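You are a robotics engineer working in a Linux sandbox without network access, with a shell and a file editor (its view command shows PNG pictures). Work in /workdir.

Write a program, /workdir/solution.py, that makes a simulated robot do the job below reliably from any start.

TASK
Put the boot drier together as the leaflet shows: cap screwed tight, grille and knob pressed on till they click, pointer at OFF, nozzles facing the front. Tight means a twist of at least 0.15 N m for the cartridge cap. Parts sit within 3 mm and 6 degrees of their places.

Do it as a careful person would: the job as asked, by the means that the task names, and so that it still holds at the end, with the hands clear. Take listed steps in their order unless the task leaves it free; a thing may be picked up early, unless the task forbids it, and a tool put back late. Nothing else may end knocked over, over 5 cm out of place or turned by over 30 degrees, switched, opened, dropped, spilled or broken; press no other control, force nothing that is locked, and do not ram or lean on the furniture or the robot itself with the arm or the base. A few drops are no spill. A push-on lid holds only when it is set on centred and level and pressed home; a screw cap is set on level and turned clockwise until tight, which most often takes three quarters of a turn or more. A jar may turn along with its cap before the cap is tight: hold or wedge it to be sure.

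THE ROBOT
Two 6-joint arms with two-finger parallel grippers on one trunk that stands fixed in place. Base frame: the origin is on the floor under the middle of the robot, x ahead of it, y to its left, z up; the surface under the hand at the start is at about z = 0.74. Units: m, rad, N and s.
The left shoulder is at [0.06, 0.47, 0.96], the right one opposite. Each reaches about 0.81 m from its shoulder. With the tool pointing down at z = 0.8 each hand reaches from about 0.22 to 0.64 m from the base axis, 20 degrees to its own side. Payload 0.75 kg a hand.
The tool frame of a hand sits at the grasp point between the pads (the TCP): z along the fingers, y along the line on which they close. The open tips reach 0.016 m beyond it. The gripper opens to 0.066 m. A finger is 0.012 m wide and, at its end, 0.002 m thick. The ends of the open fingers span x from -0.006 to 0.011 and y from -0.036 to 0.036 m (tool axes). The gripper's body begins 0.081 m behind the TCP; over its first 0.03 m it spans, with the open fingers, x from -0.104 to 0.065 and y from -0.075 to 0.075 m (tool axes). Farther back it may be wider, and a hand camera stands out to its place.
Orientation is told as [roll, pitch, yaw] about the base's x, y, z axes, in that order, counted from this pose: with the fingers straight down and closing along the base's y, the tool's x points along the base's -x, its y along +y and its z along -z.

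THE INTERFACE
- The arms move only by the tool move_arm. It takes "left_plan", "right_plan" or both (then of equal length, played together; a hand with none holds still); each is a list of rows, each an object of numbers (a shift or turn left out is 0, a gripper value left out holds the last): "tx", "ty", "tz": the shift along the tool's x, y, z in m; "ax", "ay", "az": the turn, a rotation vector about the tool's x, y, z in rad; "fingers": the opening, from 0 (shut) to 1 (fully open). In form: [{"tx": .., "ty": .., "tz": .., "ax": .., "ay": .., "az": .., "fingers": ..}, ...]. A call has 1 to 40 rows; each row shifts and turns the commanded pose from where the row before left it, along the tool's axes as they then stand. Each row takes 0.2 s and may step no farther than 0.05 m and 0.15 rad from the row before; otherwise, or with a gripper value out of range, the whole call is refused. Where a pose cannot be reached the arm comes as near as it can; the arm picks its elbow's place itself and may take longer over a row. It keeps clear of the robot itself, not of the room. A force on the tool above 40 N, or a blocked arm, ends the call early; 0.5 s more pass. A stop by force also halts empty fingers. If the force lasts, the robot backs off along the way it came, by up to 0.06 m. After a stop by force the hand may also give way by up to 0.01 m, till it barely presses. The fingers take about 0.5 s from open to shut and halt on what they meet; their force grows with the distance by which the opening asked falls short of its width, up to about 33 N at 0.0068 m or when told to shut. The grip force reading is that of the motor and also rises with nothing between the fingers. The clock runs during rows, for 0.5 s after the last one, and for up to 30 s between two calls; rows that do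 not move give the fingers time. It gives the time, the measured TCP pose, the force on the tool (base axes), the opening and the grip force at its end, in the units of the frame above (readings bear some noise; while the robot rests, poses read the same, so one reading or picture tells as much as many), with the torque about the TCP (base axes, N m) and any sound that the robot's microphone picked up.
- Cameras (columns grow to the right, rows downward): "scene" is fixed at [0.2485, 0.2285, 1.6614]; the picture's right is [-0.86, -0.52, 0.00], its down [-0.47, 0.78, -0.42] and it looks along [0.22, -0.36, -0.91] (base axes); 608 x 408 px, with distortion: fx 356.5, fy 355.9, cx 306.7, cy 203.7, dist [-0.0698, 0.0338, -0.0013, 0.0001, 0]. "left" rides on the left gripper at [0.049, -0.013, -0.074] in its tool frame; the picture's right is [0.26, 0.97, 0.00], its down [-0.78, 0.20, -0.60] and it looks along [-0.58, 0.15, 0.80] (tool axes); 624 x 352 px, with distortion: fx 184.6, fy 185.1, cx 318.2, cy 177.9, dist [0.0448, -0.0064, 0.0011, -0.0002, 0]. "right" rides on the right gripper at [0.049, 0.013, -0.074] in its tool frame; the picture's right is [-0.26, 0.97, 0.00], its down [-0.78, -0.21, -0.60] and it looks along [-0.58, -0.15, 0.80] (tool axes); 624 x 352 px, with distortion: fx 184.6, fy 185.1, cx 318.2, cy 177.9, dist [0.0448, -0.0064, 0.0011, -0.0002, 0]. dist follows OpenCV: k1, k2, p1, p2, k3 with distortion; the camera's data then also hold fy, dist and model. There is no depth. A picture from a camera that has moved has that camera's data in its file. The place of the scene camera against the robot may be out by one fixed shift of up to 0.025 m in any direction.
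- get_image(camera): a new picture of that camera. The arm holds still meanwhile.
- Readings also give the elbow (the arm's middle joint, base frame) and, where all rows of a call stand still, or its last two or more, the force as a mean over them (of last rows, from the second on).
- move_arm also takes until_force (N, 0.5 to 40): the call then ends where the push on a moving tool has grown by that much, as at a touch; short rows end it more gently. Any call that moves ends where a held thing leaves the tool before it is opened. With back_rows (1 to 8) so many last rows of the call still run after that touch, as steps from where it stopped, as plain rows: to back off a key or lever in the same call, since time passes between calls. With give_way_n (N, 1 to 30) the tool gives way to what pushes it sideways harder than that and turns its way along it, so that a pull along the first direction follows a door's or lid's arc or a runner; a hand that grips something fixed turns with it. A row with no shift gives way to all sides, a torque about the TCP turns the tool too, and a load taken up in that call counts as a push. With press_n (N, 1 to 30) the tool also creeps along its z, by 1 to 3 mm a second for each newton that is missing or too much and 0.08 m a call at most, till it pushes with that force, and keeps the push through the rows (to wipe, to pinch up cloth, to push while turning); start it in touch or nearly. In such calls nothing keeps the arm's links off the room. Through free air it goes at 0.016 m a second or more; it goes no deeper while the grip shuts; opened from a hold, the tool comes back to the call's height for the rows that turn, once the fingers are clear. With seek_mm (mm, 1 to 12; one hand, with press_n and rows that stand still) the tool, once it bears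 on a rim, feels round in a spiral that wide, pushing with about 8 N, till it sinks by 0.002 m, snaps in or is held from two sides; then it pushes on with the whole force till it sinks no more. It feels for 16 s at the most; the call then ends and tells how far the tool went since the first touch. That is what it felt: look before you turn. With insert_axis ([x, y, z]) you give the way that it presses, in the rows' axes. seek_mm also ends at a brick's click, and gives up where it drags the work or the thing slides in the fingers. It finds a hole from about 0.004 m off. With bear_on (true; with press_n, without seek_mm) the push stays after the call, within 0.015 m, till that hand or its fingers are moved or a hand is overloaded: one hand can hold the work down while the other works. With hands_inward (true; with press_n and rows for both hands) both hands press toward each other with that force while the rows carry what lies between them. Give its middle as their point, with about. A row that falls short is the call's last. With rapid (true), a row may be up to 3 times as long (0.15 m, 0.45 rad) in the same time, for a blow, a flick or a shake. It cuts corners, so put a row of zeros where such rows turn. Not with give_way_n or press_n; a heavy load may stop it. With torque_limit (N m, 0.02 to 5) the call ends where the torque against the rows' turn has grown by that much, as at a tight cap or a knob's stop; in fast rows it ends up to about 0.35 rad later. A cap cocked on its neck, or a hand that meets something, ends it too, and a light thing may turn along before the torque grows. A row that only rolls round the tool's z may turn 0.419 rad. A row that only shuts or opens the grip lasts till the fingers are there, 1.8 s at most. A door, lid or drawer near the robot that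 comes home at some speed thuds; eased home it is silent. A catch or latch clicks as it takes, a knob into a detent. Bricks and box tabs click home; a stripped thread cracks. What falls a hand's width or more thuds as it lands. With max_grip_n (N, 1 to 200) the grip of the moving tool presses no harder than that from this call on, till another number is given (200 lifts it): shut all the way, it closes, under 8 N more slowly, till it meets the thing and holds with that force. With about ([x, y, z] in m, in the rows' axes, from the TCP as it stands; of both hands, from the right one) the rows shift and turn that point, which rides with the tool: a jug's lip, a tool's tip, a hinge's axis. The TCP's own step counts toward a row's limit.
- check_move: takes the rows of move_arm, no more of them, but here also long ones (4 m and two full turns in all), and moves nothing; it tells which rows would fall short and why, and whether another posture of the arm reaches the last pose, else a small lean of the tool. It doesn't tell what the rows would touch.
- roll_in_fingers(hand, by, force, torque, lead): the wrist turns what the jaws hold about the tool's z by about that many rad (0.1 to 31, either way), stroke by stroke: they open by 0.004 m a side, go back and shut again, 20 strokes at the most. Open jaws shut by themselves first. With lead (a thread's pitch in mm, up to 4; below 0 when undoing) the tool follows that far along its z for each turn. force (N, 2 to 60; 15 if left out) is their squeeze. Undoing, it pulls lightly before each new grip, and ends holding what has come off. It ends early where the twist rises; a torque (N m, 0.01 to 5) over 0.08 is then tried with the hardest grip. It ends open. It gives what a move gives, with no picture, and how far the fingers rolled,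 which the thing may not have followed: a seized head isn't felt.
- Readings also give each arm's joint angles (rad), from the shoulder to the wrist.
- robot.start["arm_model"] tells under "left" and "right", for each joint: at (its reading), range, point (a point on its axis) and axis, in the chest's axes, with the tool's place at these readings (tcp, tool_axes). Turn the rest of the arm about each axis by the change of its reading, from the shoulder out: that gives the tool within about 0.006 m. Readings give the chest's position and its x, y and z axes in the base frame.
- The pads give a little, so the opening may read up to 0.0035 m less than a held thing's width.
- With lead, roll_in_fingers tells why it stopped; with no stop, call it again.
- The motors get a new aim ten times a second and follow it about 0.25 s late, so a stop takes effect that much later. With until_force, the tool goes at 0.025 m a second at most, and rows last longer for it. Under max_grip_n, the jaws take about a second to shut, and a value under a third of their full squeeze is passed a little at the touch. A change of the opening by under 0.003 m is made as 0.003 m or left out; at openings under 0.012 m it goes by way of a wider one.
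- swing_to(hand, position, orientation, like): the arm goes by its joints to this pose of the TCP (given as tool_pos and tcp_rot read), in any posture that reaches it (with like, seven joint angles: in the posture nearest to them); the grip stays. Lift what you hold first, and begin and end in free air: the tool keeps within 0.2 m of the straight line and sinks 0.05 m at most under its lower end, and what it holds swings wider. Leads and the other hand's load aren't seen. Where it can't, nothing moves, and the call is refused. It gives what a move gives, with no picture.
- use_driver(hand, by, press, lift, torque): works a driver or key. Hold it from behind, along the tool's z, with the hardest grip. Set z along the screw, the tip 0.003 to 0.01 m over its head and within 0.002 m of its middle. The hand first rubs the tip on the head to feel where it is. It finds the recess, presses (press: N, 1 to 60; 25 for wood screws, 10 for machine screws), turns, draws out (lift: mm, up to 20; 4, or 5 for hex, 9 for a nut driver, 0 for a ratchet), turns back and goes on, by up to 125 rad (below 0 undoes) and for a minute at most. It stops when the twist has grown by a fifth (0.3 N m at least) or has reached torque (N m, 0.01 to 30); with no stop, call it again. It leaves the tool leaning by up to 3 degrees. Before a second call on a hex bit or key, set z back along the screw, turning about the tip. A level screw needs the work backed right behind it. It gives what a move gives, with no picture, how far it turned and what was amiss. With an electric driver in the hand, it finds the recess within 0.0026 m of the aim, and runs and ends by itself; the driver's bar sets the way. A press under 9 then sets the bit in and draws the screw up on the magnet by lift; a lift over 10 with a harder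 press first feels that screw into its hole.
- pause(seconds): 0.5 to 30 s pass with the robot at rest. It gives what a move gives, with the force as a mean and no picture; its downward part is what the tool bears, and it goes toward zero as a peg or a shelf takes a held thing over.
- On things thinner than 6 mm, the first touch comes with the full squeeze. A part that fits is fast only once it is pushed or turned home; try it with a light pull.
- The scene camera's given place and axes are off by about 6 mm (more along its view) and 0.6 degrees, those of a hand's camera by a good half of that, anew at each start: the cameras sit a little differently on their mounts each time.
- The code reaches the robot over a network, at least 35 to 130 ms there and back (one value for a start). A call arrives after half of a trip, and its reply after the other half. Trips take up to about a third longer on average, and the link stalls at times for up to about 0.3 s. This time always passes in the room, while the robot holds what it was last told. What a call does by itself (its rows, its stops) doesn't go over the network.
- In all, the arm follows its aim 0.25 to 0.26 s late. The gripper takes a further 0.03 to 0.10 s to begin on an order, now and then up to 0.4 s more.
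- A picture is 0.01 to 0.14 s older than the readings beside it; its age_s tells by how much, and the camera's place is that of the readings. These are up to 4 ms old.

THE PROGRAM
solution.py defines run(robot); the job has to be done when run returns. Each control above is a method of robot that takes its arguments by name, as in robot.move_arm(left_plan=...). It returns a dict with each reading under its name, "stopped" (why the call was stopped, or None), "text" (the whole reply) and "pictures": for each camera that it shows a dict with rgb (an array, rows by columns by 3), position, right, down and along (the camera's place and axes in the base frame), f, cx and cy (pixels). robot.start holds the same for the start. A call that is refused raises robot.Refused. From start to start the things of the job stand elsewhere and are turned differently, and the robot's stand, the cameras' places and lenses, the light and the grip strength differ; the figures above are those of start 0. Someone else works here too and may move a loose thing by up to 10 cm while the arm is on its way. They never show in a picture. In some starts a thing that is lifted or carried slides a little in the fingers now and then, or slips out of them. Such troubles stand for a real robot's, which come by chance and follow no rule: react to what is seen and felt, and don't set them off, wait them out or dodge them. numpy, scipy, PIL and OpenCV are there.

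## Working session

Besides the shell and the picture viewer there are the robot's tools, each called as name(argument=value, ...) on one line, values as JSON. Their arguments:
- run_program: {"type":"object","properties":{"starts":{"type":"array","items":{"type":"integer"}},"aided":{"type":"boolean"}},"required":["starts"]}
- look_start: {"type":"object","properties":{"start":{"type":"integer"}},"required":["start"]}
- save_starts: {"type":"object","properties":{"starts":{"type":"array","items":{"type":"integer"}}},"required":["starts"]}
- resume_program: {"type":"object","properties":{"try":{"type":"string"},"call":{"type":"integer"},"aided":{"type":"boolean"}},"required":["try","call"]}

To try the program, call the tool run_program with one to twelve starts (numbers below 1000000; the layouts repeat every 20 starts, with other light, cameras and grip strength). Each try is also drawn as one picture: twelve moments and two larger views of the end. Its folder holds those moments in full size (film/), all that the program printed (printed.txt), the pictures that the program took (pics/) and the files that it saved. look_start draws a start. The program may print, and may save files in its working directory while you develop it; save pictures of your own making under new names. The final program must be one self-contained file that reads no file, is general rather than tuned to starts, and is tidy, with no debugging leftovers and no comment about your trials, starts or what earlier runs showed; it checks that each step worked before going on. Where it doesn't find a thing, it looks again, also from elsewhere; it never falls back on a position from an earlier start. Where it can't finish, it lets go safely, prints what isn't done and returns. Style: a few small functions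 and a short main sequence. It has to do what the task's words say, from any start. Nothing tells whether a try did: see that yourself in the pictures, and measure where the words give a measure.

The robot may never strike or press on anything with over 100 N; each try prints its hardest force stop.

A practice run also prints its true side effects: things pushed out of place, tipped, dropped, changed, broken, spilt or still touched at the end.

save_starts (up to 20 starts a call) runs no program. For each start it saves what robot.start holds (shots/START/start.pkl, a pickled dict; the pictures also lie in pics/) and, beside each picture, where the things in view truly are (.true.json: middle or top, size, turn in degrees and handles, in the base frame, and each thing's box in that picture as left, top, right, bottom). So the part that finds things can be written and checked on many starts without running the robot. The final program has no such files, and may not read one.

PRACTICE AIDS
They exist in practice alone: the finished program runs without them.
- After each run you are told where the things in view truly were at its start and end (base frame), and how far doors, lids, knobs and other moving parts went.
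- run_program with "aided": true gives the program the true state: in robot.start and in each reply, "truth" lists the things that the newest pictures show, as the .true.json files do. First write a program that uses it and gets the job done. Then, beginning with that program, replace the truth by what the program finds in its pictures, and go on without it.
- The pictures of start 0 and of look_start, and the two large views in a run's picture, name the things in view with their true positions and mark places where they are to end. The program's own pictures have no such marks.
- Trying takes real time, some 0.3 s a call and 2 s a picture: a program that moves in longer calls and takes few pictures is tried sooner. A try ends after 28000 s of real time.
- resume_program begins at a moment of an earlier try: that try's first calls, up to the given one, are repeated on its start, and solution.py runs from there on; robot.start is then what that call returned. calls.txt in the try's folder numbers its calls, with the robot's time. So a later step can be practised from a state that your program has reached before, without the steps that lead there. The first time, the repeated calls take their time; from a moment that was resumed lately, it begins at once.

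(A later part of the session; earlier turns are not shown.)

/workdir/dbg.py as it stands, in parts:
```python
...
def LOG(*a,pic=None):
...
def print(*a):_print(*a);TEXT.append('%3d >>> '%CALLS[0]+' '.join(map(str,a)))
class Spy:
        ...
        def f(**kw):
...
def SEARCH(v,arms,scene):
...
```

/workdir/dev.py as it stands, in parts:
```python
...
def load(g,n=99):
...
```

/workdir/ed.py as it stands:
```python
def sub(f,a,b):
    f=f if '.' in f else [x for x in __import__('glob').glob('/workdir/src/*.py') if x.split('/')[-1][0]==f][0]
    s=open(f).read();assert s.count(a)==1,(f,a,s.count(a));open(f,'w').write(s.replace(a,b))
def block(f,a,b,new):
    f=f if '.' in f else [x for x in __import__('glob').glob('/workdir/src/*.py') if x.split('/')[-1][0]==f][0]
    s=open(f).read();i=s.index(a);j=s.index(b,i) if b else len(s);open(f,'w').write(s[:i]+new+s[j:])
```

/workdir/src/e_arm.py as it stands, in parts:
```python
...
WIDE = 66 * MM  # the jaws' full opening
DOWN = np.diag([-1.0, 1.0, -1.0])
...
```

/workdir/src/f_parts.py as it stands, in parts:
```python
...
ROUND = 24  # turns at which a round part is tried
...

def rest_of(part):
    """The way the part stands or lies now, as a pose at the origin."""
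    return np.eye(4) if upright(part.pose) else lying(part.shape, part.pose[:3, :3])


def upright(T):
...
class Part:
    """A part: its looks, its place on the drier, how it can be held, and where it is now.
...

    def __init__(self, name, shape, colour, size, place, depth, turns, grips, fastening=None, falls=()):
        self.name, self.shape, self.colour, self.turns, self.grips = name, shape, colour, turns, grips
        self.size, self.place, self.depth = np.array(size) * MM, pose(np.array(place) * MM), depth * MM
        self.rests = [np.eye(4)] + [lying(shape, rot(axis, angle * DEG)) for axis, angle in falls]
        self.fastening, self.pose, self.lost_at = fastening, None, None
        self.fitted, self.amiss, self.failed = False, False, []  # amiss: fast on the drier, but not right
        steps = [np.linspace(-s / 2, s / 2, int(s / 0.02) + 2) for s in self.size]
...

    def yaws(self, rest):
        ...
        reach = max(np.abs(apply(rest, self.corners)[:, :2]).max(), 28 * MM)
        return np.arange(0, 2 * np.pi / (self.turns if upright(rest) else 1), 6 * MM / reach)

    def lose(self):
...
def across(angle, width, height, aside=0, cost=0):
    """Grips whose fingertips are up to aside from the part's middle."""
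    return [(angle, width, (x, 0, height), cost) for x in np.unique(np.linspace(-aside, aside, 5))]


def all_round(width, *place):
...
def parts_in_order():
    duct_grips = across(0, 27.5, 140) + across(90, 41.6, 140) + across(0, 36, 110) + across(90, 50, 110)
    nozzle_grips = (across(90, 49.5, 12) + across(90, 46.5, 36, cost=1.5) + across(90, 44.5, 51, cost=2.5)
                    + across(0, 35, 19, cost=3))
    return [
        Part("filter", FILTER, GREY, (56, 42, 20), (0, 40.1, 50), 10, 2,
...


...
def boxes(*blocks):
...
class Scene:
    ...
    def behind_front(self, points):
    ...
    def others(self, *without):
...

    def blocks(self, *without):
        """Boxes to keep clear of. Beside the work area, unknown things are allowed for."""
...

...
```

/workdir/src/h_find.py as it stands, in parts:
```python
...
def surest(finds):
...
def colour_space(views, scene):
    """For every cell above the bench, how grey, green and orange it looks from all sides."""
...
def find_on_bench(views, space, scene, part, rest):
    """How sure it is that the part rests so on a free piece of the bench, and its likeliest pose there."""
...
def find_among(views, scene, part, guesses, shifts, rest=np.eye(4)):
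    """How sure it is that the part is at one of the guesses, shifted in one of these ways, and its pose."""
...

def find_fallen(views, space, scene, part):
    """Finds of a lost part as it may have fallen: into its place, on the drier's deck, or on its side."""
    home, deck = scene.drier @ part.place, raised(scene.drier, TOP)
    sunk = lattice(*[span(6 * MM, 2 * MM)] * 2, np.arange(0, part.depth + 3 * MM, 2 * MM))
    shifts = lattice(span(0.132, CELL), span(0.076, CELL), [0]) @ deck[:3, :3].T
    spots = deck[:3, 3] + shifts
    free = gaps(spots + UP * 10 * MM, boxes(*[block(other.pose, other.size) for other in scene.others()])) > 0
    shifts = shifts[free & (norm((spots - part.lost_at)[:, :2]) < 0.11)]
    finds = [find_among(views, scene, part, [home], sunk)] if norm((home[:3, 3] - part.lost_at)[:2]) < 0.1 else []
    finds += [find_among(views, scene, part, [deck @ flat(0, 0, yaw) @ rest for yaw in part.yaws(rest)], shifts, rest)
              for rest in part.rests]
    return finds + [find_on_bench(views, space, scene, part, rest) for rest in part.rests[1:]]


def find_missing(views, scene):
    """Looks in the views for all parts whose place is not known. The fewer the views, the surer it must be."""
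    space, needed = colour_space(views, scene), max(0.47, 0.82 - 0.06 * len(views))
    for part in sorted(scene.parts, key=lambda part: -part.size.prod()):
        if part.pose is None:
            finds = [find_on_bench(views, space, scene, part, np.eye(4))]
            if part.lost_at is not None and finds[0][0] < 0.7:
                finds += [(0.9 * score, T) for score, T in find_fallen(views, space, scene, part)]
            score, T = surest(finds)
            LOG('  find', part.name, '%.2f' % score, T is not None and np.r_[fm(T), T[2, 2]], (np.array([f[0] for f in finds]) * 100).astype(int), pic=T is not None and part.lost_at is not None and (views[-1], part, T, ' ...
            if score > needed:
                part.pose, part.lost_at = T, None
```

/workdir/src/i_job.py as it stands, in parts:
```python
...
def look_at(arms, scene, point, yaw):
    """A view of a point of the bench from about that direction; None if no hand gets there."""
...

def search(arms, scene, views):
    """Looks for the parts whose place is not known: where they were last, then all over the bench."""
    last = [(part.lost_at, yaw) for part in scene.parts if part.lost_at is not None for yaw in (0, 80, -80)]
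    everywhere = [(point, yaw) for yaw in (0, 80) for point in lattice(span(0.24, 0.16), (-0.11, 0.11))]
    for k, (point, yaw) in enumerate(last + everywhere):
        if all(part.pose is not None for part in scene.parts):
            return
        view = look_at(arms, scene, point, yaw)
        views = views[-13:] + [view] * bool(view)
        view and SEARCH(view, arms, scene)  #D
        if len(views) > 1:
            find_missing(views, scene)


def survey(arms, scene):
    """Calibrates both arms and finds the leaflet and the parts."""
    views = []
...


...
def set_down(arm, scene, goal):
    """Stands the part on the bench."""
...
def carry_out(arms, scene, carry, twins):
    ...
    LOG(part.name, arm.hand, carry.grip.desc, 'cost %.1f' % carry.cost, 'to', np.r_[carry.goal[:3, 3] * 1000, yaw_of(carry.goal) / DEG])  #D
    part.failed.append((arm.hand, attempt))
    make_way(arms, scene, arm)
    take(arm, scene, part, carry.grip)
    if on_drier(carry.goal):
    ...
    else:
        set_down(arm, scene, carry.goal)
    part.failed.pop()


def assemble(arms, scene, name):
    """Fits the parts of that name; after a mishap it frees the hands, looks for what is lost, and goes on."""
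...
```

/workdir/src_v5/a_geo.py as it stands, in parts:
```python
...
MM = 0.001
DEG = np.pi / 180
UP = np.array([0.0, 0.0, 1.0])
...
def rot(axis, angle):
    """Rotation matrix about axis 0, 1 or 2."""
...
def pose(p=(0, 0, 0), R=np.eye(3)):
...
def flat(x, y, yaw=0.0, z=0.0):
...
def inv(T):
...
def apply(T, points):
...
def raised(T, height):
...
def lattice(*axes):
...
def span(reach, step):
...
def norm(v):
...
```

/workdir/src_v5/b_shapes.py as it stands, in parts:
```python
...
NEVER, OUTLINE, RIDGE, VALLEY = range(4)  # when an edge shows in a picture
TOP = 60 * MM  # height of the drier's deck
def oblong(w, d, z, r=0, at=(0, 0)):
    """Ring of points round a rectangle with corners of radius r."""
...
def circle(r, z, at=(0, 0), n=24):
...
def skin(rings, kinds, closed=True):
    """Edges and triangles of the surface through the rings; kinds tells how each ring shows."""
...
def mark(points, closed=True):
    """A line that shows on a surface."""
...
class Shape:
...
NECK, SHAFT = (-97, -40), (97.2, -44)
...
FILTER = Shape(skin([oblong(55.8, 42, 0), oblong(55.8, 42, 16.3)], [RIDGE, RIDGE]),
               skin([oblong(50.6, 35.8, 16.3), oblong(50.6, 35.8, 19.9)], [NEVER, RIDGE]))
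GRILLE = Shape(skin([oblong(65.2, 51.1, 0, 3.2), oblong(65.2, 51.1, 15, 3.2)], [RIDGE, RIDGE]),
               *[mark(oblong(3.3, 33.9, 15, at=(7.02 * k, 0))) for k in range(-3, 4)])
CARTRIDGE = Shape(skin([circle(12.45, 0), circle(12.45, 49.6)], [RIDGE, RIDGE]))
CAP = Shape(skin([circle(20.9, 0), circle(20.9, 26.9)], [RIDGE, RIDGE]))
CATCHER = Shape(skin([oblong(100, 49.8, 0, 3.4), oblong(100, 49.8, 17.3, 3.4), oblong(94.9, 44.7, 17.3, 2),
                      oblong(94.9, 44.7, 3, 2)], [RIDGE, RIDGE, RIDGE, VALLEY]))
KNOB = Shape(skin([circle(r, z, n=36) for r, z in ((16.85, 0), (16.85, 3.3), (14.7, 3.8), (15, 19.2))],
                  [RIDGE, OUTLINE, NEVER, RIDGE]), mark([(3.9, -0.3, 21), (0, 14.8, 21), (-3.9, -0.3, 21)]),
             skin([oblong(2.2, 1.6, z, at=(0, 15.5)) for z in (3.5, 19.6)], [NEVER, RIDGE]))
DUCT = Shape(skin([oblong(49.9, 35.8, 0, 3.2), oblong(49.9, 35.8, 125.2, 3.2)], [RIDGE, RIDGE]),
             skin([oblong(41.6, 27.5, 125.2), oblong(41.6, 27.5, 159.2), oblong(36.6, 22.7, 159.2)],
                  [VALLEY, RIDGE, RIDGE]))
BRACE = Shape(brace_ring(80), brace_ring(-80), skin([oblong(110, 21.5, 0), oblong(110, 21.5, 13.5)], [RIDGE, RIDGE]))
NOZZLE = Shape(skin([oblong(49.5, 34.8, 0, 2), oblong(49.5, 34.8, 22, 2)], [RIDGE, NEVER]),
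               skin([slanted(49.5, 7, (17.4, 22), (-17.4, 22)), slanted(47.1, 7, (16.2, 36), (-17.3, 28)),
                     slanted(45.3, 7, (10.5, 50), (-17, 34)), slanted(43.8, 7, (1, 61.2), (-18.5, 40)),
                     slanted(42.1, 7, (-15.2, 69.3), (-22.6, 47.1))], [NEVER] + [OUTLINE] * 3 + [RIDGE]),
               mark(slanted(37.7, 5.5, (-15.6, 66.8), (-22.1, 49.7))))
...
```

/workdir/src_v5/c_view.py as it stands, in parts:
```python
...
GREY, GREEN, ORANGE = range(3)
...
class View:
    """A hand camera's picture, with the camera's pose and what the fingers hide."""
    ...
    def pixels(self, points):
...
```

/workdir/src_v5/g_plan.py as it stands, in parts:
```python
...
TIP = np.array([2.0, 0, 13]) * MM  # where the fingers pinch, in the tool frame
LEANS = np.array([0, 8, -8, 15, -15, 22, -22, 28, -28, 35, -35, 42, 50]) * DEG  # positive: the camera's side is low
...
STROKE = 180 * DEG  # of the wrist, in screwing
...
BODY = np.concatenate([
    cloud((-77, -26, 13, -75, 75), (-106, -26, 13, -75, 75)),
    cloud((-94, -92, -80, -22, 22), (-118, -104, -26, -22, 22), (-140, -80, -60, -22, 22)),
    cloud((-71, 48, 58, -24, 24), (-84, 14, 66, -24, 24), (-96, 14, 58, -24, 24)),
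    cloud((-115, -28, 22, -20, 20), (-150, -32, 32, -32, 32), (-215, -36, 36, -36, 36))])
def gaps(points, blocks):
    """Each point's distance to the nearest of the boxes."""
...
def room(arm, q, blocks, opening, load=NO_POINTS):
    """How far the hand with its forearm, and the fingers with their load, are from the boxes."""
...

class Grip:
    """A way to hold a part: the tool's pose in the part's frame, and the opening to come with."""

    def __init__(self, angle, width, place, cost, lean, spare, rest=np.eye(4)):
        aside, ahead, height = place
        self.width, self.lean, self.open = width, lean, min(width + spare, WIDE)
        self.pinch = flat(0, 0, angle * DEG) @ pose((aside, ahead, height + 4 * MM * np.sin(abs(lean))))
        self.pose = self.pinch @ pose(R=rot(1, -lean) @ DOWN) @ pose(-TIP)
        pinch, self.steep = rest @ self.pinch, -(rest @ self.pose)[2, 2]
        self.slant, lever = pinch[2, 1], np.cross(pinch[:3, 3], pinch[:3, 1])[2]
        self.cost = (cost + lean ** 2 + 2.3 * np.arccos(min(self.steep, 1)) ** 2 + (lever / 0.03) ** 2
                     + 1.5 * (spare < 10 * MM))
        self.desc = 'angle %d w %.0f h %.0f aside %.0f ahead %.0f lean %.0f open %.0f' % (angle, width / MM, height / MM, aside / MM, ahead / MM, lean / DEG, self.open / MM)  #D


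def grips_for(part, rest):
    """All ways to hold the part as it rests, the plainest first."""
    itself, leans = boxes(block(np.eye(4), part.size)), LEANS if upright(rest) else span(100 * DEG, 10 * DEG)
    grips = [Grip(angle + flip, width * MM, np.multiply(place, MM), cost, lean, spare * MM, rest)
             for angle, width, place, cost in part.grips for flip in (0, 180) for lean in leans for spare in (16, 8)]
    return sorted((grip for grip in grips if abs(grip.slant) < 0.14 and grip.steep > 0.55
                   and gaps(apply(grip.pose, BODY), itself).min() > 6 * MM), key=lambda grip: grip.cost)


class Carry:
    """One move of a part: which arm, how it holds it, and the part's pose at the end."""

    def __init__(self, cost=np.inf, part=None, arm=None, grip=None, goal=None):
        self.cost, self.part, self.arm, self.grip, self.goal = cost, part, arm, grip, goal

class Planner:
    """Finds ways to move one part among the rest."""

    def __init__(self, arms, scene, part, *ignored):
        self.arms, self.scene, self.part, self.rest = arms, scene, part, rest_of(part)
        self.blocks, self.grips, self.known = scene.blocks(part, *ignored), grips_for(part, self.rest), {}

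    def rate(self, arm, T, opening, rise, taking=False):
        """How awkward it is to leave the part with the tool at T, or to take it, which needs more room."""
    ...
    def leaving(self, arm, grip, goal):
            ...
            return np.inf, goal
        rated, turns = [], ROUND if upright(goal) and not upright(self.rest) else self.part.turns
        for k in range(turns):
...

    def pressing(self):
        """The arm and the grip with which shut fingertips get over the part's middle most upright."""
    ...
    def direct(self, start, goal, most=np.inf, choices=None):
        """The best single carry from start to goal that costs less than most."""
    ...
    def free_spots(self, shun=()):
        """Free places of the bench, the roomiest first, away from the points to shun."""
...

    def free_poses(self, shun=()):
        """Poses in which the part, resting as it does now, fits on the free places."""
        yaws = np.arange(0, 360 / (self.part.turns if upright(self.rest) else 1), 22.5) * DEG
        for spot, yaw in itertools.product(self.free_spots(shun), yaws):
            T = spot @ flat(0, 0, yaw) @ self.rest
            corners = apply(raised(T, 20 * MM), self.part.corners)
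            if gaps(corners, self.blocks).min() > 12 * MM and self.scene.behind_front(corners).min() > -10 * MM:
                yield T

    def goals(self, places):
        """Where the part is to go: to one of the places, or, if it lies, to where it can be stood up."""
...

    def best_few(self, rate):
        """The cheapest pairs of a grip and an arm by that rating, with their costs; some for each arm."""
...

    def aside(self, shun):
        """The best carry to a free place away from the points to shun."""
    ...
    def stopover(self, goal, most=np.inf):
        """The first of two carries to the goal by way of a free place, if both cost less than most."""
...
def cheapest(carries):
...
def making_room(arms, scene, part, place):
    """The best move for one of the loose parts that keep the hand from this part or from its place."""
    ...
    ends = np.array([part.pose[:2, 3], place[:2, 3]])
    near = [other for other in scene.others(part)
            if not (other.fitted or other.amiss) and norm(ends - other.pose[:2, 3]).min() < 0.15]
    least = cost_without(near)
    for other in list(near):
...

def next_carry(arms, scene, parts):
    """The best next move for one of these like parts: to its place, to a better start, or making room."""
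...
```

View /workdir/v/a.png

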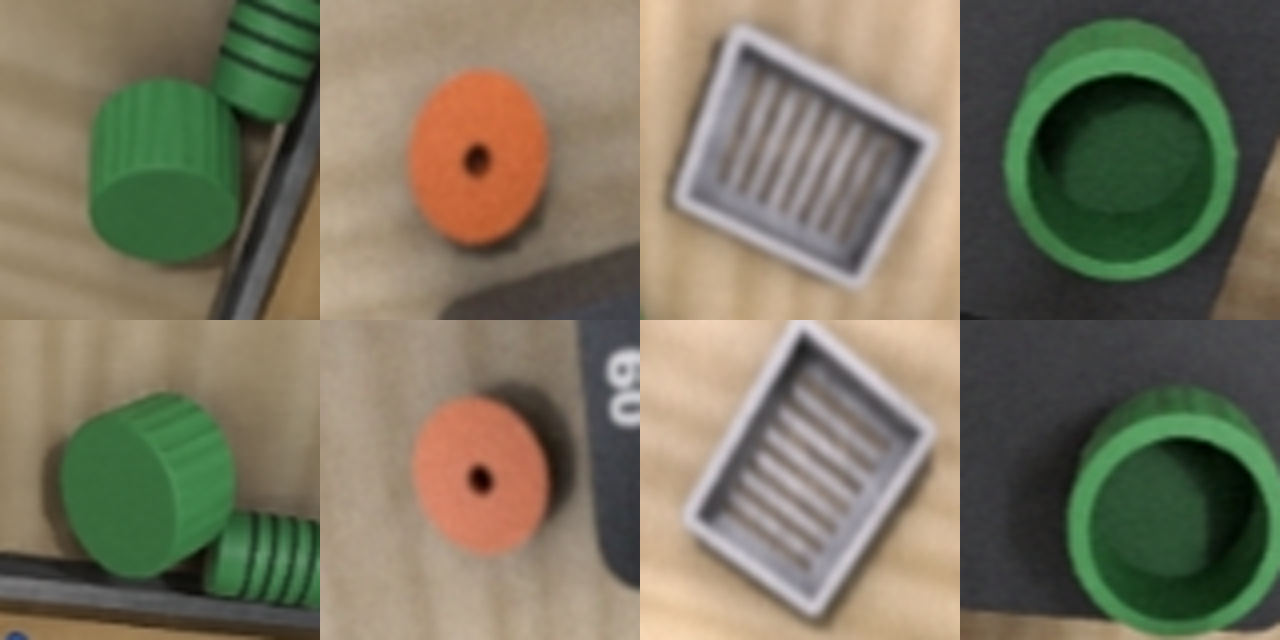

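```bash
cd /workdir && cp -r src src_v6 && cat > e25.py <<'E'
from ed import *
# shapes
sub('b','''               *[mark(oblong(3.3, 33.9''','''               mark(oblong(57.5, 43.5, 0)), *[mark(oblong(3.3, 33.9''')
sub('b','''CARTRIDGE = Shape(skin([circle(12.45, 0), circle(12.45, 49.6)], [RIDGE, RIDGE]))
CAP = Shape(skin([circle(20.9, 0), circle(20.9, 26.9)], [RIDGE, RIDGE]))''','''CARTRIDGE = Shape(skin([circle(12.45, 0), circle(12.45, 49.6)], [RIDGE, RIDGE]), mark(circle(12.45, RING)))
CAP = Shape(skin([circle(20.9, 0), circle(20.9, 26.9)], [RIDGE, RIDGE]), mark(circle(17, 0)))'''.replace('RING','8'))
sub('b','''             skin([oblong(2.2, 1.6, z, at=(0, 15.5)) for z in (3.5, 19.6)], [NEVER, RIDGE]))''','''             skin([oblong(2.2, 1.6, z, at=(0, 15.5)) for z in (3.5, 19.6)], [NEVER, RIDGE]), mark(circle(3.1, 0, n=12)))''')
sub('b','''                  [VALLEY, RIDGE, RIDGE]))
BRACE''','''                  [VALLEY, RIDGE, RIDGE]), mark(oblong(36.6, 22.7, 0)))
BRACE''')
# parts
sub('f','''def rest_of(part):''','''def rest_of(part):''')
sub('f','''(self.turns if upright(rest) else 1), 6 * MM / reach)''','''(self.turns if abs(rest[2, 2]) > 0.9 else 1), 6 * MM / reach)''')
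block('f','''    return [
        Part("filter"''','def block(','''    flat_falls, duct_falls = [(1, 90), (0, 180)], itertools.product((0, 1), range(45, 136, 15))
    return [
        Part("filter", FILTER, GREY, (56, 42, 20), (0, 40.1, 50), 10, 2,
             across(0, 42, 14, 12) + across(90, 56, 14, 10, cost=1), flat_falls),
        Part("grille", GRILLE, GREY, (65, 51, 15), (0, 40.1, 60.3), 7, 2, across(0, 51, 8, 15), flat_falls, "click"),
        Part("cartridge", CARTRIDGE, GREEN, (25, 25, 50), (*NECK, 30), 40, ROUND,
             all_round(25, 0, 0, 44) + across(90, 25, 30), [(0, 90), (0, 180)]),
        Part("cap", CAP, GREEN, (42, 42, 27), (*NECK, 60.5), 9.5, ROUND, all_round(42, -2, 0, 17),
             [(0, 90), (0, 180)], "screw"),
        Part("drip catcher", CATCHER, GREY, (100, 50, 18), (0, -40, 53.5), 6.5, 2, across(0, 50, 13, 25), flat_falls),
        Part("knob", KNOB, ORANGE, (32, 32, 20), (*SHAFT, 61), 9, 1, all_round(31.5, 0, 0, 10),
             [(0, -97), (0, 180)], "click"),
        *[Part("air duct", DUCT, GREY, (50, 36, 159), (x, 40.1, 34), 26, 2, duct_grips, duct_falls) for x in (-80, 80)],
        Part("brace", BRACE, GREY, (214, 40, 14), (0, 40.1, 159), 34, 2,
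             across(0, 21.5, 7, 30) + [(90, 5, (0, end, 7), 2) for end in (104.4, -104.4)], []),
        *[Part("shoe nozzle", NOZZLE, ORANGE, (50, 44, 69), (x, 40.1, 172), 21, 1, nozzle_grips,
               [(0, 84), (0, -95), (1, 95), (1, -95)]) for x in (-80, 80)]]


'''.replace('itertools.product((0, 1), range(45, 136, 15))','list(itertools.product((0, 1), range(45, 136, 15)))'))
sub('f','grips, fastening=None, falls=()):','grips, falls, fastening=None):')
sub('f','''    duct_grips = across(0, 27.5, 140) + across(90, 41.6, 140) + across(0, 36, 110) + across(90, 50, 110)
''','''    duct_grips = across(0, 27.5, 140) + across(90, 41.6, 140)
    for height, cost in ((110, 0), (75, 2), (40, 3)):
        duct_grips += across(0, 36, height, cost=cost) + across(90, 50, height, cost=cost)
''')
# planning
block('g','class Grip:','class Carry:','''class Grip:
    """A way to hold a part that rests so and is to rest so after: the tool's pose in its frame, and the opening."""

    def __init__(self, angle, width, place, cost, lean, spare, rest=np.eye(4), after=np.eye(4)):
        aside, ahead, height = place
        self.width, self.lean, self.open = width, lean, min(width + spare, WIDE)
        self.pinch = flat(0, 0, angle * DEG) @ pose((aside, ahead, height + 4 * MM * np.sin(abs(lean)) * rest[2, 2]))
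        self.pose = self.pinch @ pose(R=rot(1, -lean) @ DOWN) @ pose(-TIP)
        self.tilts = np.arccos(np.clip(-(rest @ self.pose)[2, 2], -1, 1)), abs(abs(lean) - np.arccos(after[2, 2]))
        lever = np.cross((rest @ self.pinch)[:3, 3], (rest @ self.pinch)[:3, 1])[2]
        self.cost = cost + np.square(self.tilts) @ [2.3, 1] + (lever / 0.03) ** 2 + 1.5 * (spare < 10 * MM)
        self.desc = 'angle %d w %.0f h %.0f aside %.0f ahead %.0f lean %.0f open %.0f' % (angle, width / MM, height / MM, aside / MM, ahead / MM, lean / DEG, self.open / MM)  #D


def level(T):
    """Whether a tool at T comes from above, with its jaws level."""
    return abs(T[2, 1]) < 0.2 and T[2, 2] < -0.4


def grips_for(part, rest, after):
    """All ways to hold the part that rests so and is to rest so after, the plainest first."""
    itself, leans = boxes(block(np.eye(4), part.size)), LEANS if upright(rest) else span(150 * DEG, 10 * DEG)
    grips = [Grip(angle + flip, width * MM, np.multiply(place, MM), cost, lean, spare * MM, rest, after)
             for angle, width, place, cost in part.grips for flip in (0, 180) for lean in leans for spare in (16, 8)]
    return sorted((grip for grip in grips if level(rest @ grip.pose) and max(grip.tilts) < 62 * DEG
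                   and gaps(apply(grip.pose, BODY), itself).min() > 6 * MM), key=lambda grip: grip.cost)


''')
sub('g','''    """Finds ways to move one part among the rest."""

    def __init__(self, arms, scene, part, *ignored):
        self.arms, self.scene, self.part, self.rest = arms, scene, part, rest_of(part)
        self.blocks, self.grips, self.known = scene.blocks(part, *ignored), grips_for(part, self.rest), {}
''','''    """Finds ways to move one part among the others; after is how it is to rest in the end."""

    def __init__(self, arms, scene, part, *ignored, after=np.eye(4)):
        self.arms, self.scene, self.part, self.after = arms, scene, part, after
        self.blocks, self.grips, self.known = scene.blocks(part, *ignored), grips_for(part, rest_of(part), after), {}
''')
block('g','        rated, turns = [], ROUND if','    def pressing','''        turns = ROUND if self.part.shape is KNOB and not upright(goal) else self.part.turns
        rated, opening, rise = [(np.inf, goal)], grip.width + 8 * MM, self.part.depth + 25 * MM
        for T in (goal @ flat(0, 0, 2 * np.pi * k / turns) for k in range(turns)):
            if level(T @ grip.pose):
                rated.append((max(self.rate(arm, T @ flat(0, 0, turn) @ grip.pose, opening, rise)
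                                  for turn in span(STROKE / 2 * screwing, STROKE / 4)), T))
        return min(rated, key=lambda pair: pair[0])

''')
block('g','    def free_poses','    def best_few','''    def free_poses(self, shun=()):
        """Poses in which the part fits on the free places."""
        yaws = np.arange(0, 360 / (self.part.turns if upright(self.after) else 1), 22.5) * DEG
        for spot, yaw in itertools.product(self.free_spots(shun), yaws):
            T = spot @ flat(0, 0, yaw) @ self.after
            corners = apply(raised(T, 20 * MM), self.part.corners)
            if gaps(corners, self.blocks).min() > 12 * MM and self.scene.behind_front(corners).min() > -10 * MM:
                yield T

''')
sub('g','    def aside(self, shun):','    def aside(self, shun=()):')
block('g','def next_carry','','''def righting(arms, scene, part):
    """The best move for a fallen part: onto its foot, else onto its side, else a neighbour out of the way."""
    sides = [rest for rest in part.rests if abs(rest[2, 2]) < 0.15 and part.pose[2, 2] < -0.2]
    middle = apply(part.pose, UP * part.size[2] / 2)[:2]
    near = [other for other in scene.loose(part) if upright(other.pose) and norm(other.pose[:2, 3] - middle) < 0.15]
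    carries = itertools.chain((Planner(arms, scene, part, after=rest).aside() for rest in [np.eye(4)] + sides),
                              (Planner(arms, scene, other).aside([middle]) for other in near))
    return next((carry for carry in carries if carry.arm), Carry())


def next_carry(arms, scene, parts):
    """The best next move for one of these like parts: to its place, to a better start, or making room."""
    for part in parts:
        if not upright(part.pose):
            return righting(arms, scene, part)
    places = [scene.drier @ part.place for part in parts]
    options = list(itertools.product([Planner(arms, scene, part) for part in parts], places))
    best = cheapest(planner.direct(planner.part.pose, goal) for planner, goal in options)
    for planner, goal in options:
        if best.cost > 2.5:
            best = cheapest([best, planner.stopover(goal, best.cost - 0.5)])
    for part, place in zip(parts, places):
        if best.cost > 5:
            best = cheapest([best, making_room(arms, scene, part, place)])
    return best
''')
sub('g','''    near = [other for other in scene.others(part)
            if not (other.fitted or other.amiss) and norm(ends - other.pose[:2, 3]).min() < 0.15]
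''','''    near = [other for other in scene.loose(part) if norm(ends - other.pose[:2, 3]).min() < 0.15]
''')
sub('f','''    def blocks(self''','''    def loose(self, *without):
        return [part for part in self.others(*without) if not (part.fitted or part.amiss)]

    def blocks(self''')
# finding
block('h','def find_fallen(','','''def find_fallen(views, space, scene, part):
    """Finds of a lost part as it may have fallen: into its place, or any way up on the deck or the bench."""
    home, spots = scene.drier @ part.place, lattice(*[span(0.17, 5 * MM)] * 2, [0]) + part.lost_at * [1, 1, 0]
    spots = spots[norm((spots - part.lost_at)[:, :2]) < 0.17]
    spots[(np.abs(apply(inv(scene.drier), spots)[:, :2]) < (0.135, 0.08)).all(1), 2] = TOP
    spots = spots[gaps(spots + UP * 10 * MM, boxes(*[block(other.pose, other.size) for other in scene.others()])) > 0]
    sunk = lattice(*[span(6 * MM, 2 * MM)] * 2, np.arange(0, part.depth + 3 * MM, 2 * MM))
    finds = [find_among(views, scene, part, [home], sunk)] if norm((home[:3, 3] - part.lost_at)[:2]) < 0.1 else []
    for rest in part.rests:
        guesses = [flat(0, 0, yaw) @ rest for yaw in part.yaws(rest)[::1 + (part.shape is DUCT)]]
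        score, T = surest([find_among(views, scene, part, guesses, spots, rest),
                           find_on_bench(views, space, scene, part, rest)])
        finds.append((score * (1.05 if rest[2, 2] < -0.9 else 0.9), T))  # upside down, it has the same outline
    return finds


def find_missing(views, scene):
    """Looks in the views for all parts whose place is not known. The fewer the views, the surer it must be."""
    space, needed = colour_space(views, scene), max(0.47, 0.7 - 0.03 * len(views))
    for part in sorted(scene.parts, key=lambda part: -part.size.prod()):
        if part.pose is None:
            finds = [find_on_bench(views, space, scene, part, np.eye(4))]
            if part.lost_at is not None:
                finds += find_fallen(views, space, scene, part)
            score, T = surest(finds)
            LOG('  find', part.name, '%.2f' % score, T is not None and np.r_[apply(T, UP * part.size[2] / 2) * 1000, T[:3, 2] * 100].round(), (np.array([f[0] for f in finds]) * 100).astype(int), pic=T is not None and part.lost_at is not None and (views[-1], part, T, 'find'))  #D
            if score > needed:
                part.pose, part.lost_at = T, None
''')
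block('i','def search(','def survey(','''def search(arms, scene, views):
    """Looks for the parts whose place is not known: where they were last, then all over the bench."""
    last = [part.lost_at * [1, 1, 0] for part in scene.parts if part.lost_at is not None]
    everywhere = lattice(span(0.22, 0.22), (-0.11, 0.11), [0])
    for point in last + sorted(everywhere, key=lambda point: sum(norm(point - at) for at in last)):
        if all(part.pose is not None for part in scene.parts):
            return
        new = [view for view in (look_at(arms, scene, point, yaw) for yaw in (0, 80, -80)) if view]
        views = views[-12:] + new
        [SEARCH(view, arms, scene) for view in new]  #D
        if new:
            find_missing(views, scene)


''')
sub('i','''    else:
        set_down(arm, scene, carry.goal)
    part.failed.pop()''','''    else:
        set_down(arm, scene, carry.goal)
    part.failed.pop()
    if fallen:
        part.lose()''')
sub('i','''    part.failed.append((arm.hand, attempt))
''','''    part.failed.append((arm.hand, attempt))
    fallen = not upright(part.pose)
''')
E
python3 e25.py && python3 - <<'E'
from dev import *
load(globals(),9)
P=pickle.load(open('runs/030_start159/log.pkl','rb'))
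# ring heights on the cartridge
for k in (20,23):
    p=P[k];v=View(p['pic'],p['cam'],p['fingers']);T=p['T'];d=apply(inv(T),v.camera[:3,3])[:2];d=d/norm(d)*0.01245
    z=np.arange(0,50,0.5);u=v.pixels(apply(T,np.c_[np.tile(d,(len(z),1)),z*MM]))
    g=cv2.remap(v.image[...,1],u[None].astype(np.float32),None,cv2.INTER_CUBIC)[0]
    print([z[i] for i in range(2,len(z)-2) if g[i]==g[i-2:i+3].min() and g[max(0,i-6):i+7].max()-g[i]>0.8])
E
```

```text
[np.float64(2.5), np.float64(10.0), np.float64(16.0), np.float64(22.0), np.float64(28.5)]
[np.float64(1.5), np.float64(9.5), np.float64(16.0), np.float64(22.0), np.float64(28.5), np.float64(47.0)]
```

```bash
cd /workdir; ls; wc -l src/*; cat dev.py; cat sab.py; df -h . | tail -1
```

```text
T.pkl
b1.py
b2.py
b3.py
cal0.py
cal1.pkl
dbg.py
dev.py
e1.py
e10.py
e11.py
e12.py
e13.py
e14.py
e15.py
e16.py
e17.py
e18.py
e19.py
e2.py
e20.py
e21.py
e22.py
e23.py
e24.py
e25.py
e3.py
e4.py
e5.py
e6.py
e7.py
e8.py
e9.py
ed.py
f1.py
f2.py
f3.py
fit.py
geo.py
k1.py
k2.py
k3.py
k4.py
kin.py
lg.py
lib0.py
masks0.pkl
mount.pkl
moves0.pkl
moves1.pkl
o1.txt
o2.txt
p1.py
p2.py
pics
plot.py
pm.py
res.py
res0.pkl
res1.pkl
res2.pkl
runs
sab.py
sheet.py
shots
solution.py
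src
src_v1
src_v2
src_v3
src_v4
src_v5
src_v6
start0
sv.py
t1.py
t10.py
t11.py
t12.py
t13.py
t14.py
t15.py
t16.py
t17.py
t18.py
t19.py
t2.py
t20.py
t21.py
t22.py
t23.py
t24.py
t25.py
t26.py
t27.py
t28.py
t29.py
t3.py
t30.py
t31.py
t32.py
t33.py
t34.py
t35.py
t36.py
t37.py
t38.py
t39.py
t4.py
t40.py
t41.py
t42.py
t43.py
t44.py
t45.py
t46.py
t47.py
t48.py
t49.py
t5.py
t50.py
t51.py
t52.py
t53.py
t54.py
t55.py
t56.py
t6.py
t7.py
t8.py
t9.py
truth.py
v
views0.pkl
x0.py
x1.py
x2.py
x3.py
   82 src/a_geo.py
  134 src/b_shapes.py
  189 src/c_view.py
   42 src/d_kin.py
  160 src/e_arm.py
  153 src/f_parts.py
  304 src/g_plan.py
  205 src/h_find.py
  455 src/i_job.py
 1724 total
import pickle,time,sys,glob,json,os,re
MODS=['a_geo','b_shapes','c_view','d_kin','e_arm','f_parts','g_plan','h_find','i_job']
def load(g,n=99):
    g['LOG']=lambda *a,**k:None
    for m in MODS[:n]:
        if os.path.exists(f'/workdir/src/{m}.py'): exec(compile(open(f'/workdir/src/{m}.py').read(),f'/workdir/src/{m}.py','exec'),g)
    g['np'].set_printoptions(precision=4,suppress=True,linewidth=170)
def build(n,extra):
    s=''.join(open(f'/workdir/src/{m}.py').read().rstrip('\n')+'\n\n' for m in MODS[:n])
    if not extra:s=''.join(l for l in s.splitlines(True) if not l.rstrip().endswith('#D')).rstrip('\n')+'\n'
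    for e in extra: s+='\n'+open('/workdir/'+e).read()
    open('/workdir/solution.py','w').write(s)
if __name__=='__main__': build(int(sys.argv[1]),sys.argv[2:])
_take=take;ARMED=[];RNG=[];PICK=[]
def take(arm,scene,part,grip):
    _take(arm,scene,part,grip)
    if not RNG:
        RNG.append(np.random.default_rng(int(abs(arm.q.sum())*1e6)));PICK.extend(RNG[0].choice(DROP,NDROP,replace=False))
    if part.name in PICK:PICK.remove(part.name);ARMED.append(1)
_send=Arm.send
def send(self,rows,**o):
    if ARMED and self.part:
        ARMED.clear();k=min(int(RNG[0].integers(4,11)),len(rows)-1);rows=[dict(r) for r in rows[:k+3]]
        rows[k]['fingers']=min(1,(self.opening+0.012)/WIDE);print('SABOTAGE',self.part.name,'row',k)
        _send(self,rows);_send(self,[{'fingers':0.},{'tz':0.}])
        return 'sabotage'
    return _send(self,rows,**o)
Arm.send=send
DROP=['cartridge','air duct','shoe nozzle'];NDROP=2
/dev/vda        252G  9.6G   72G  12% /
```

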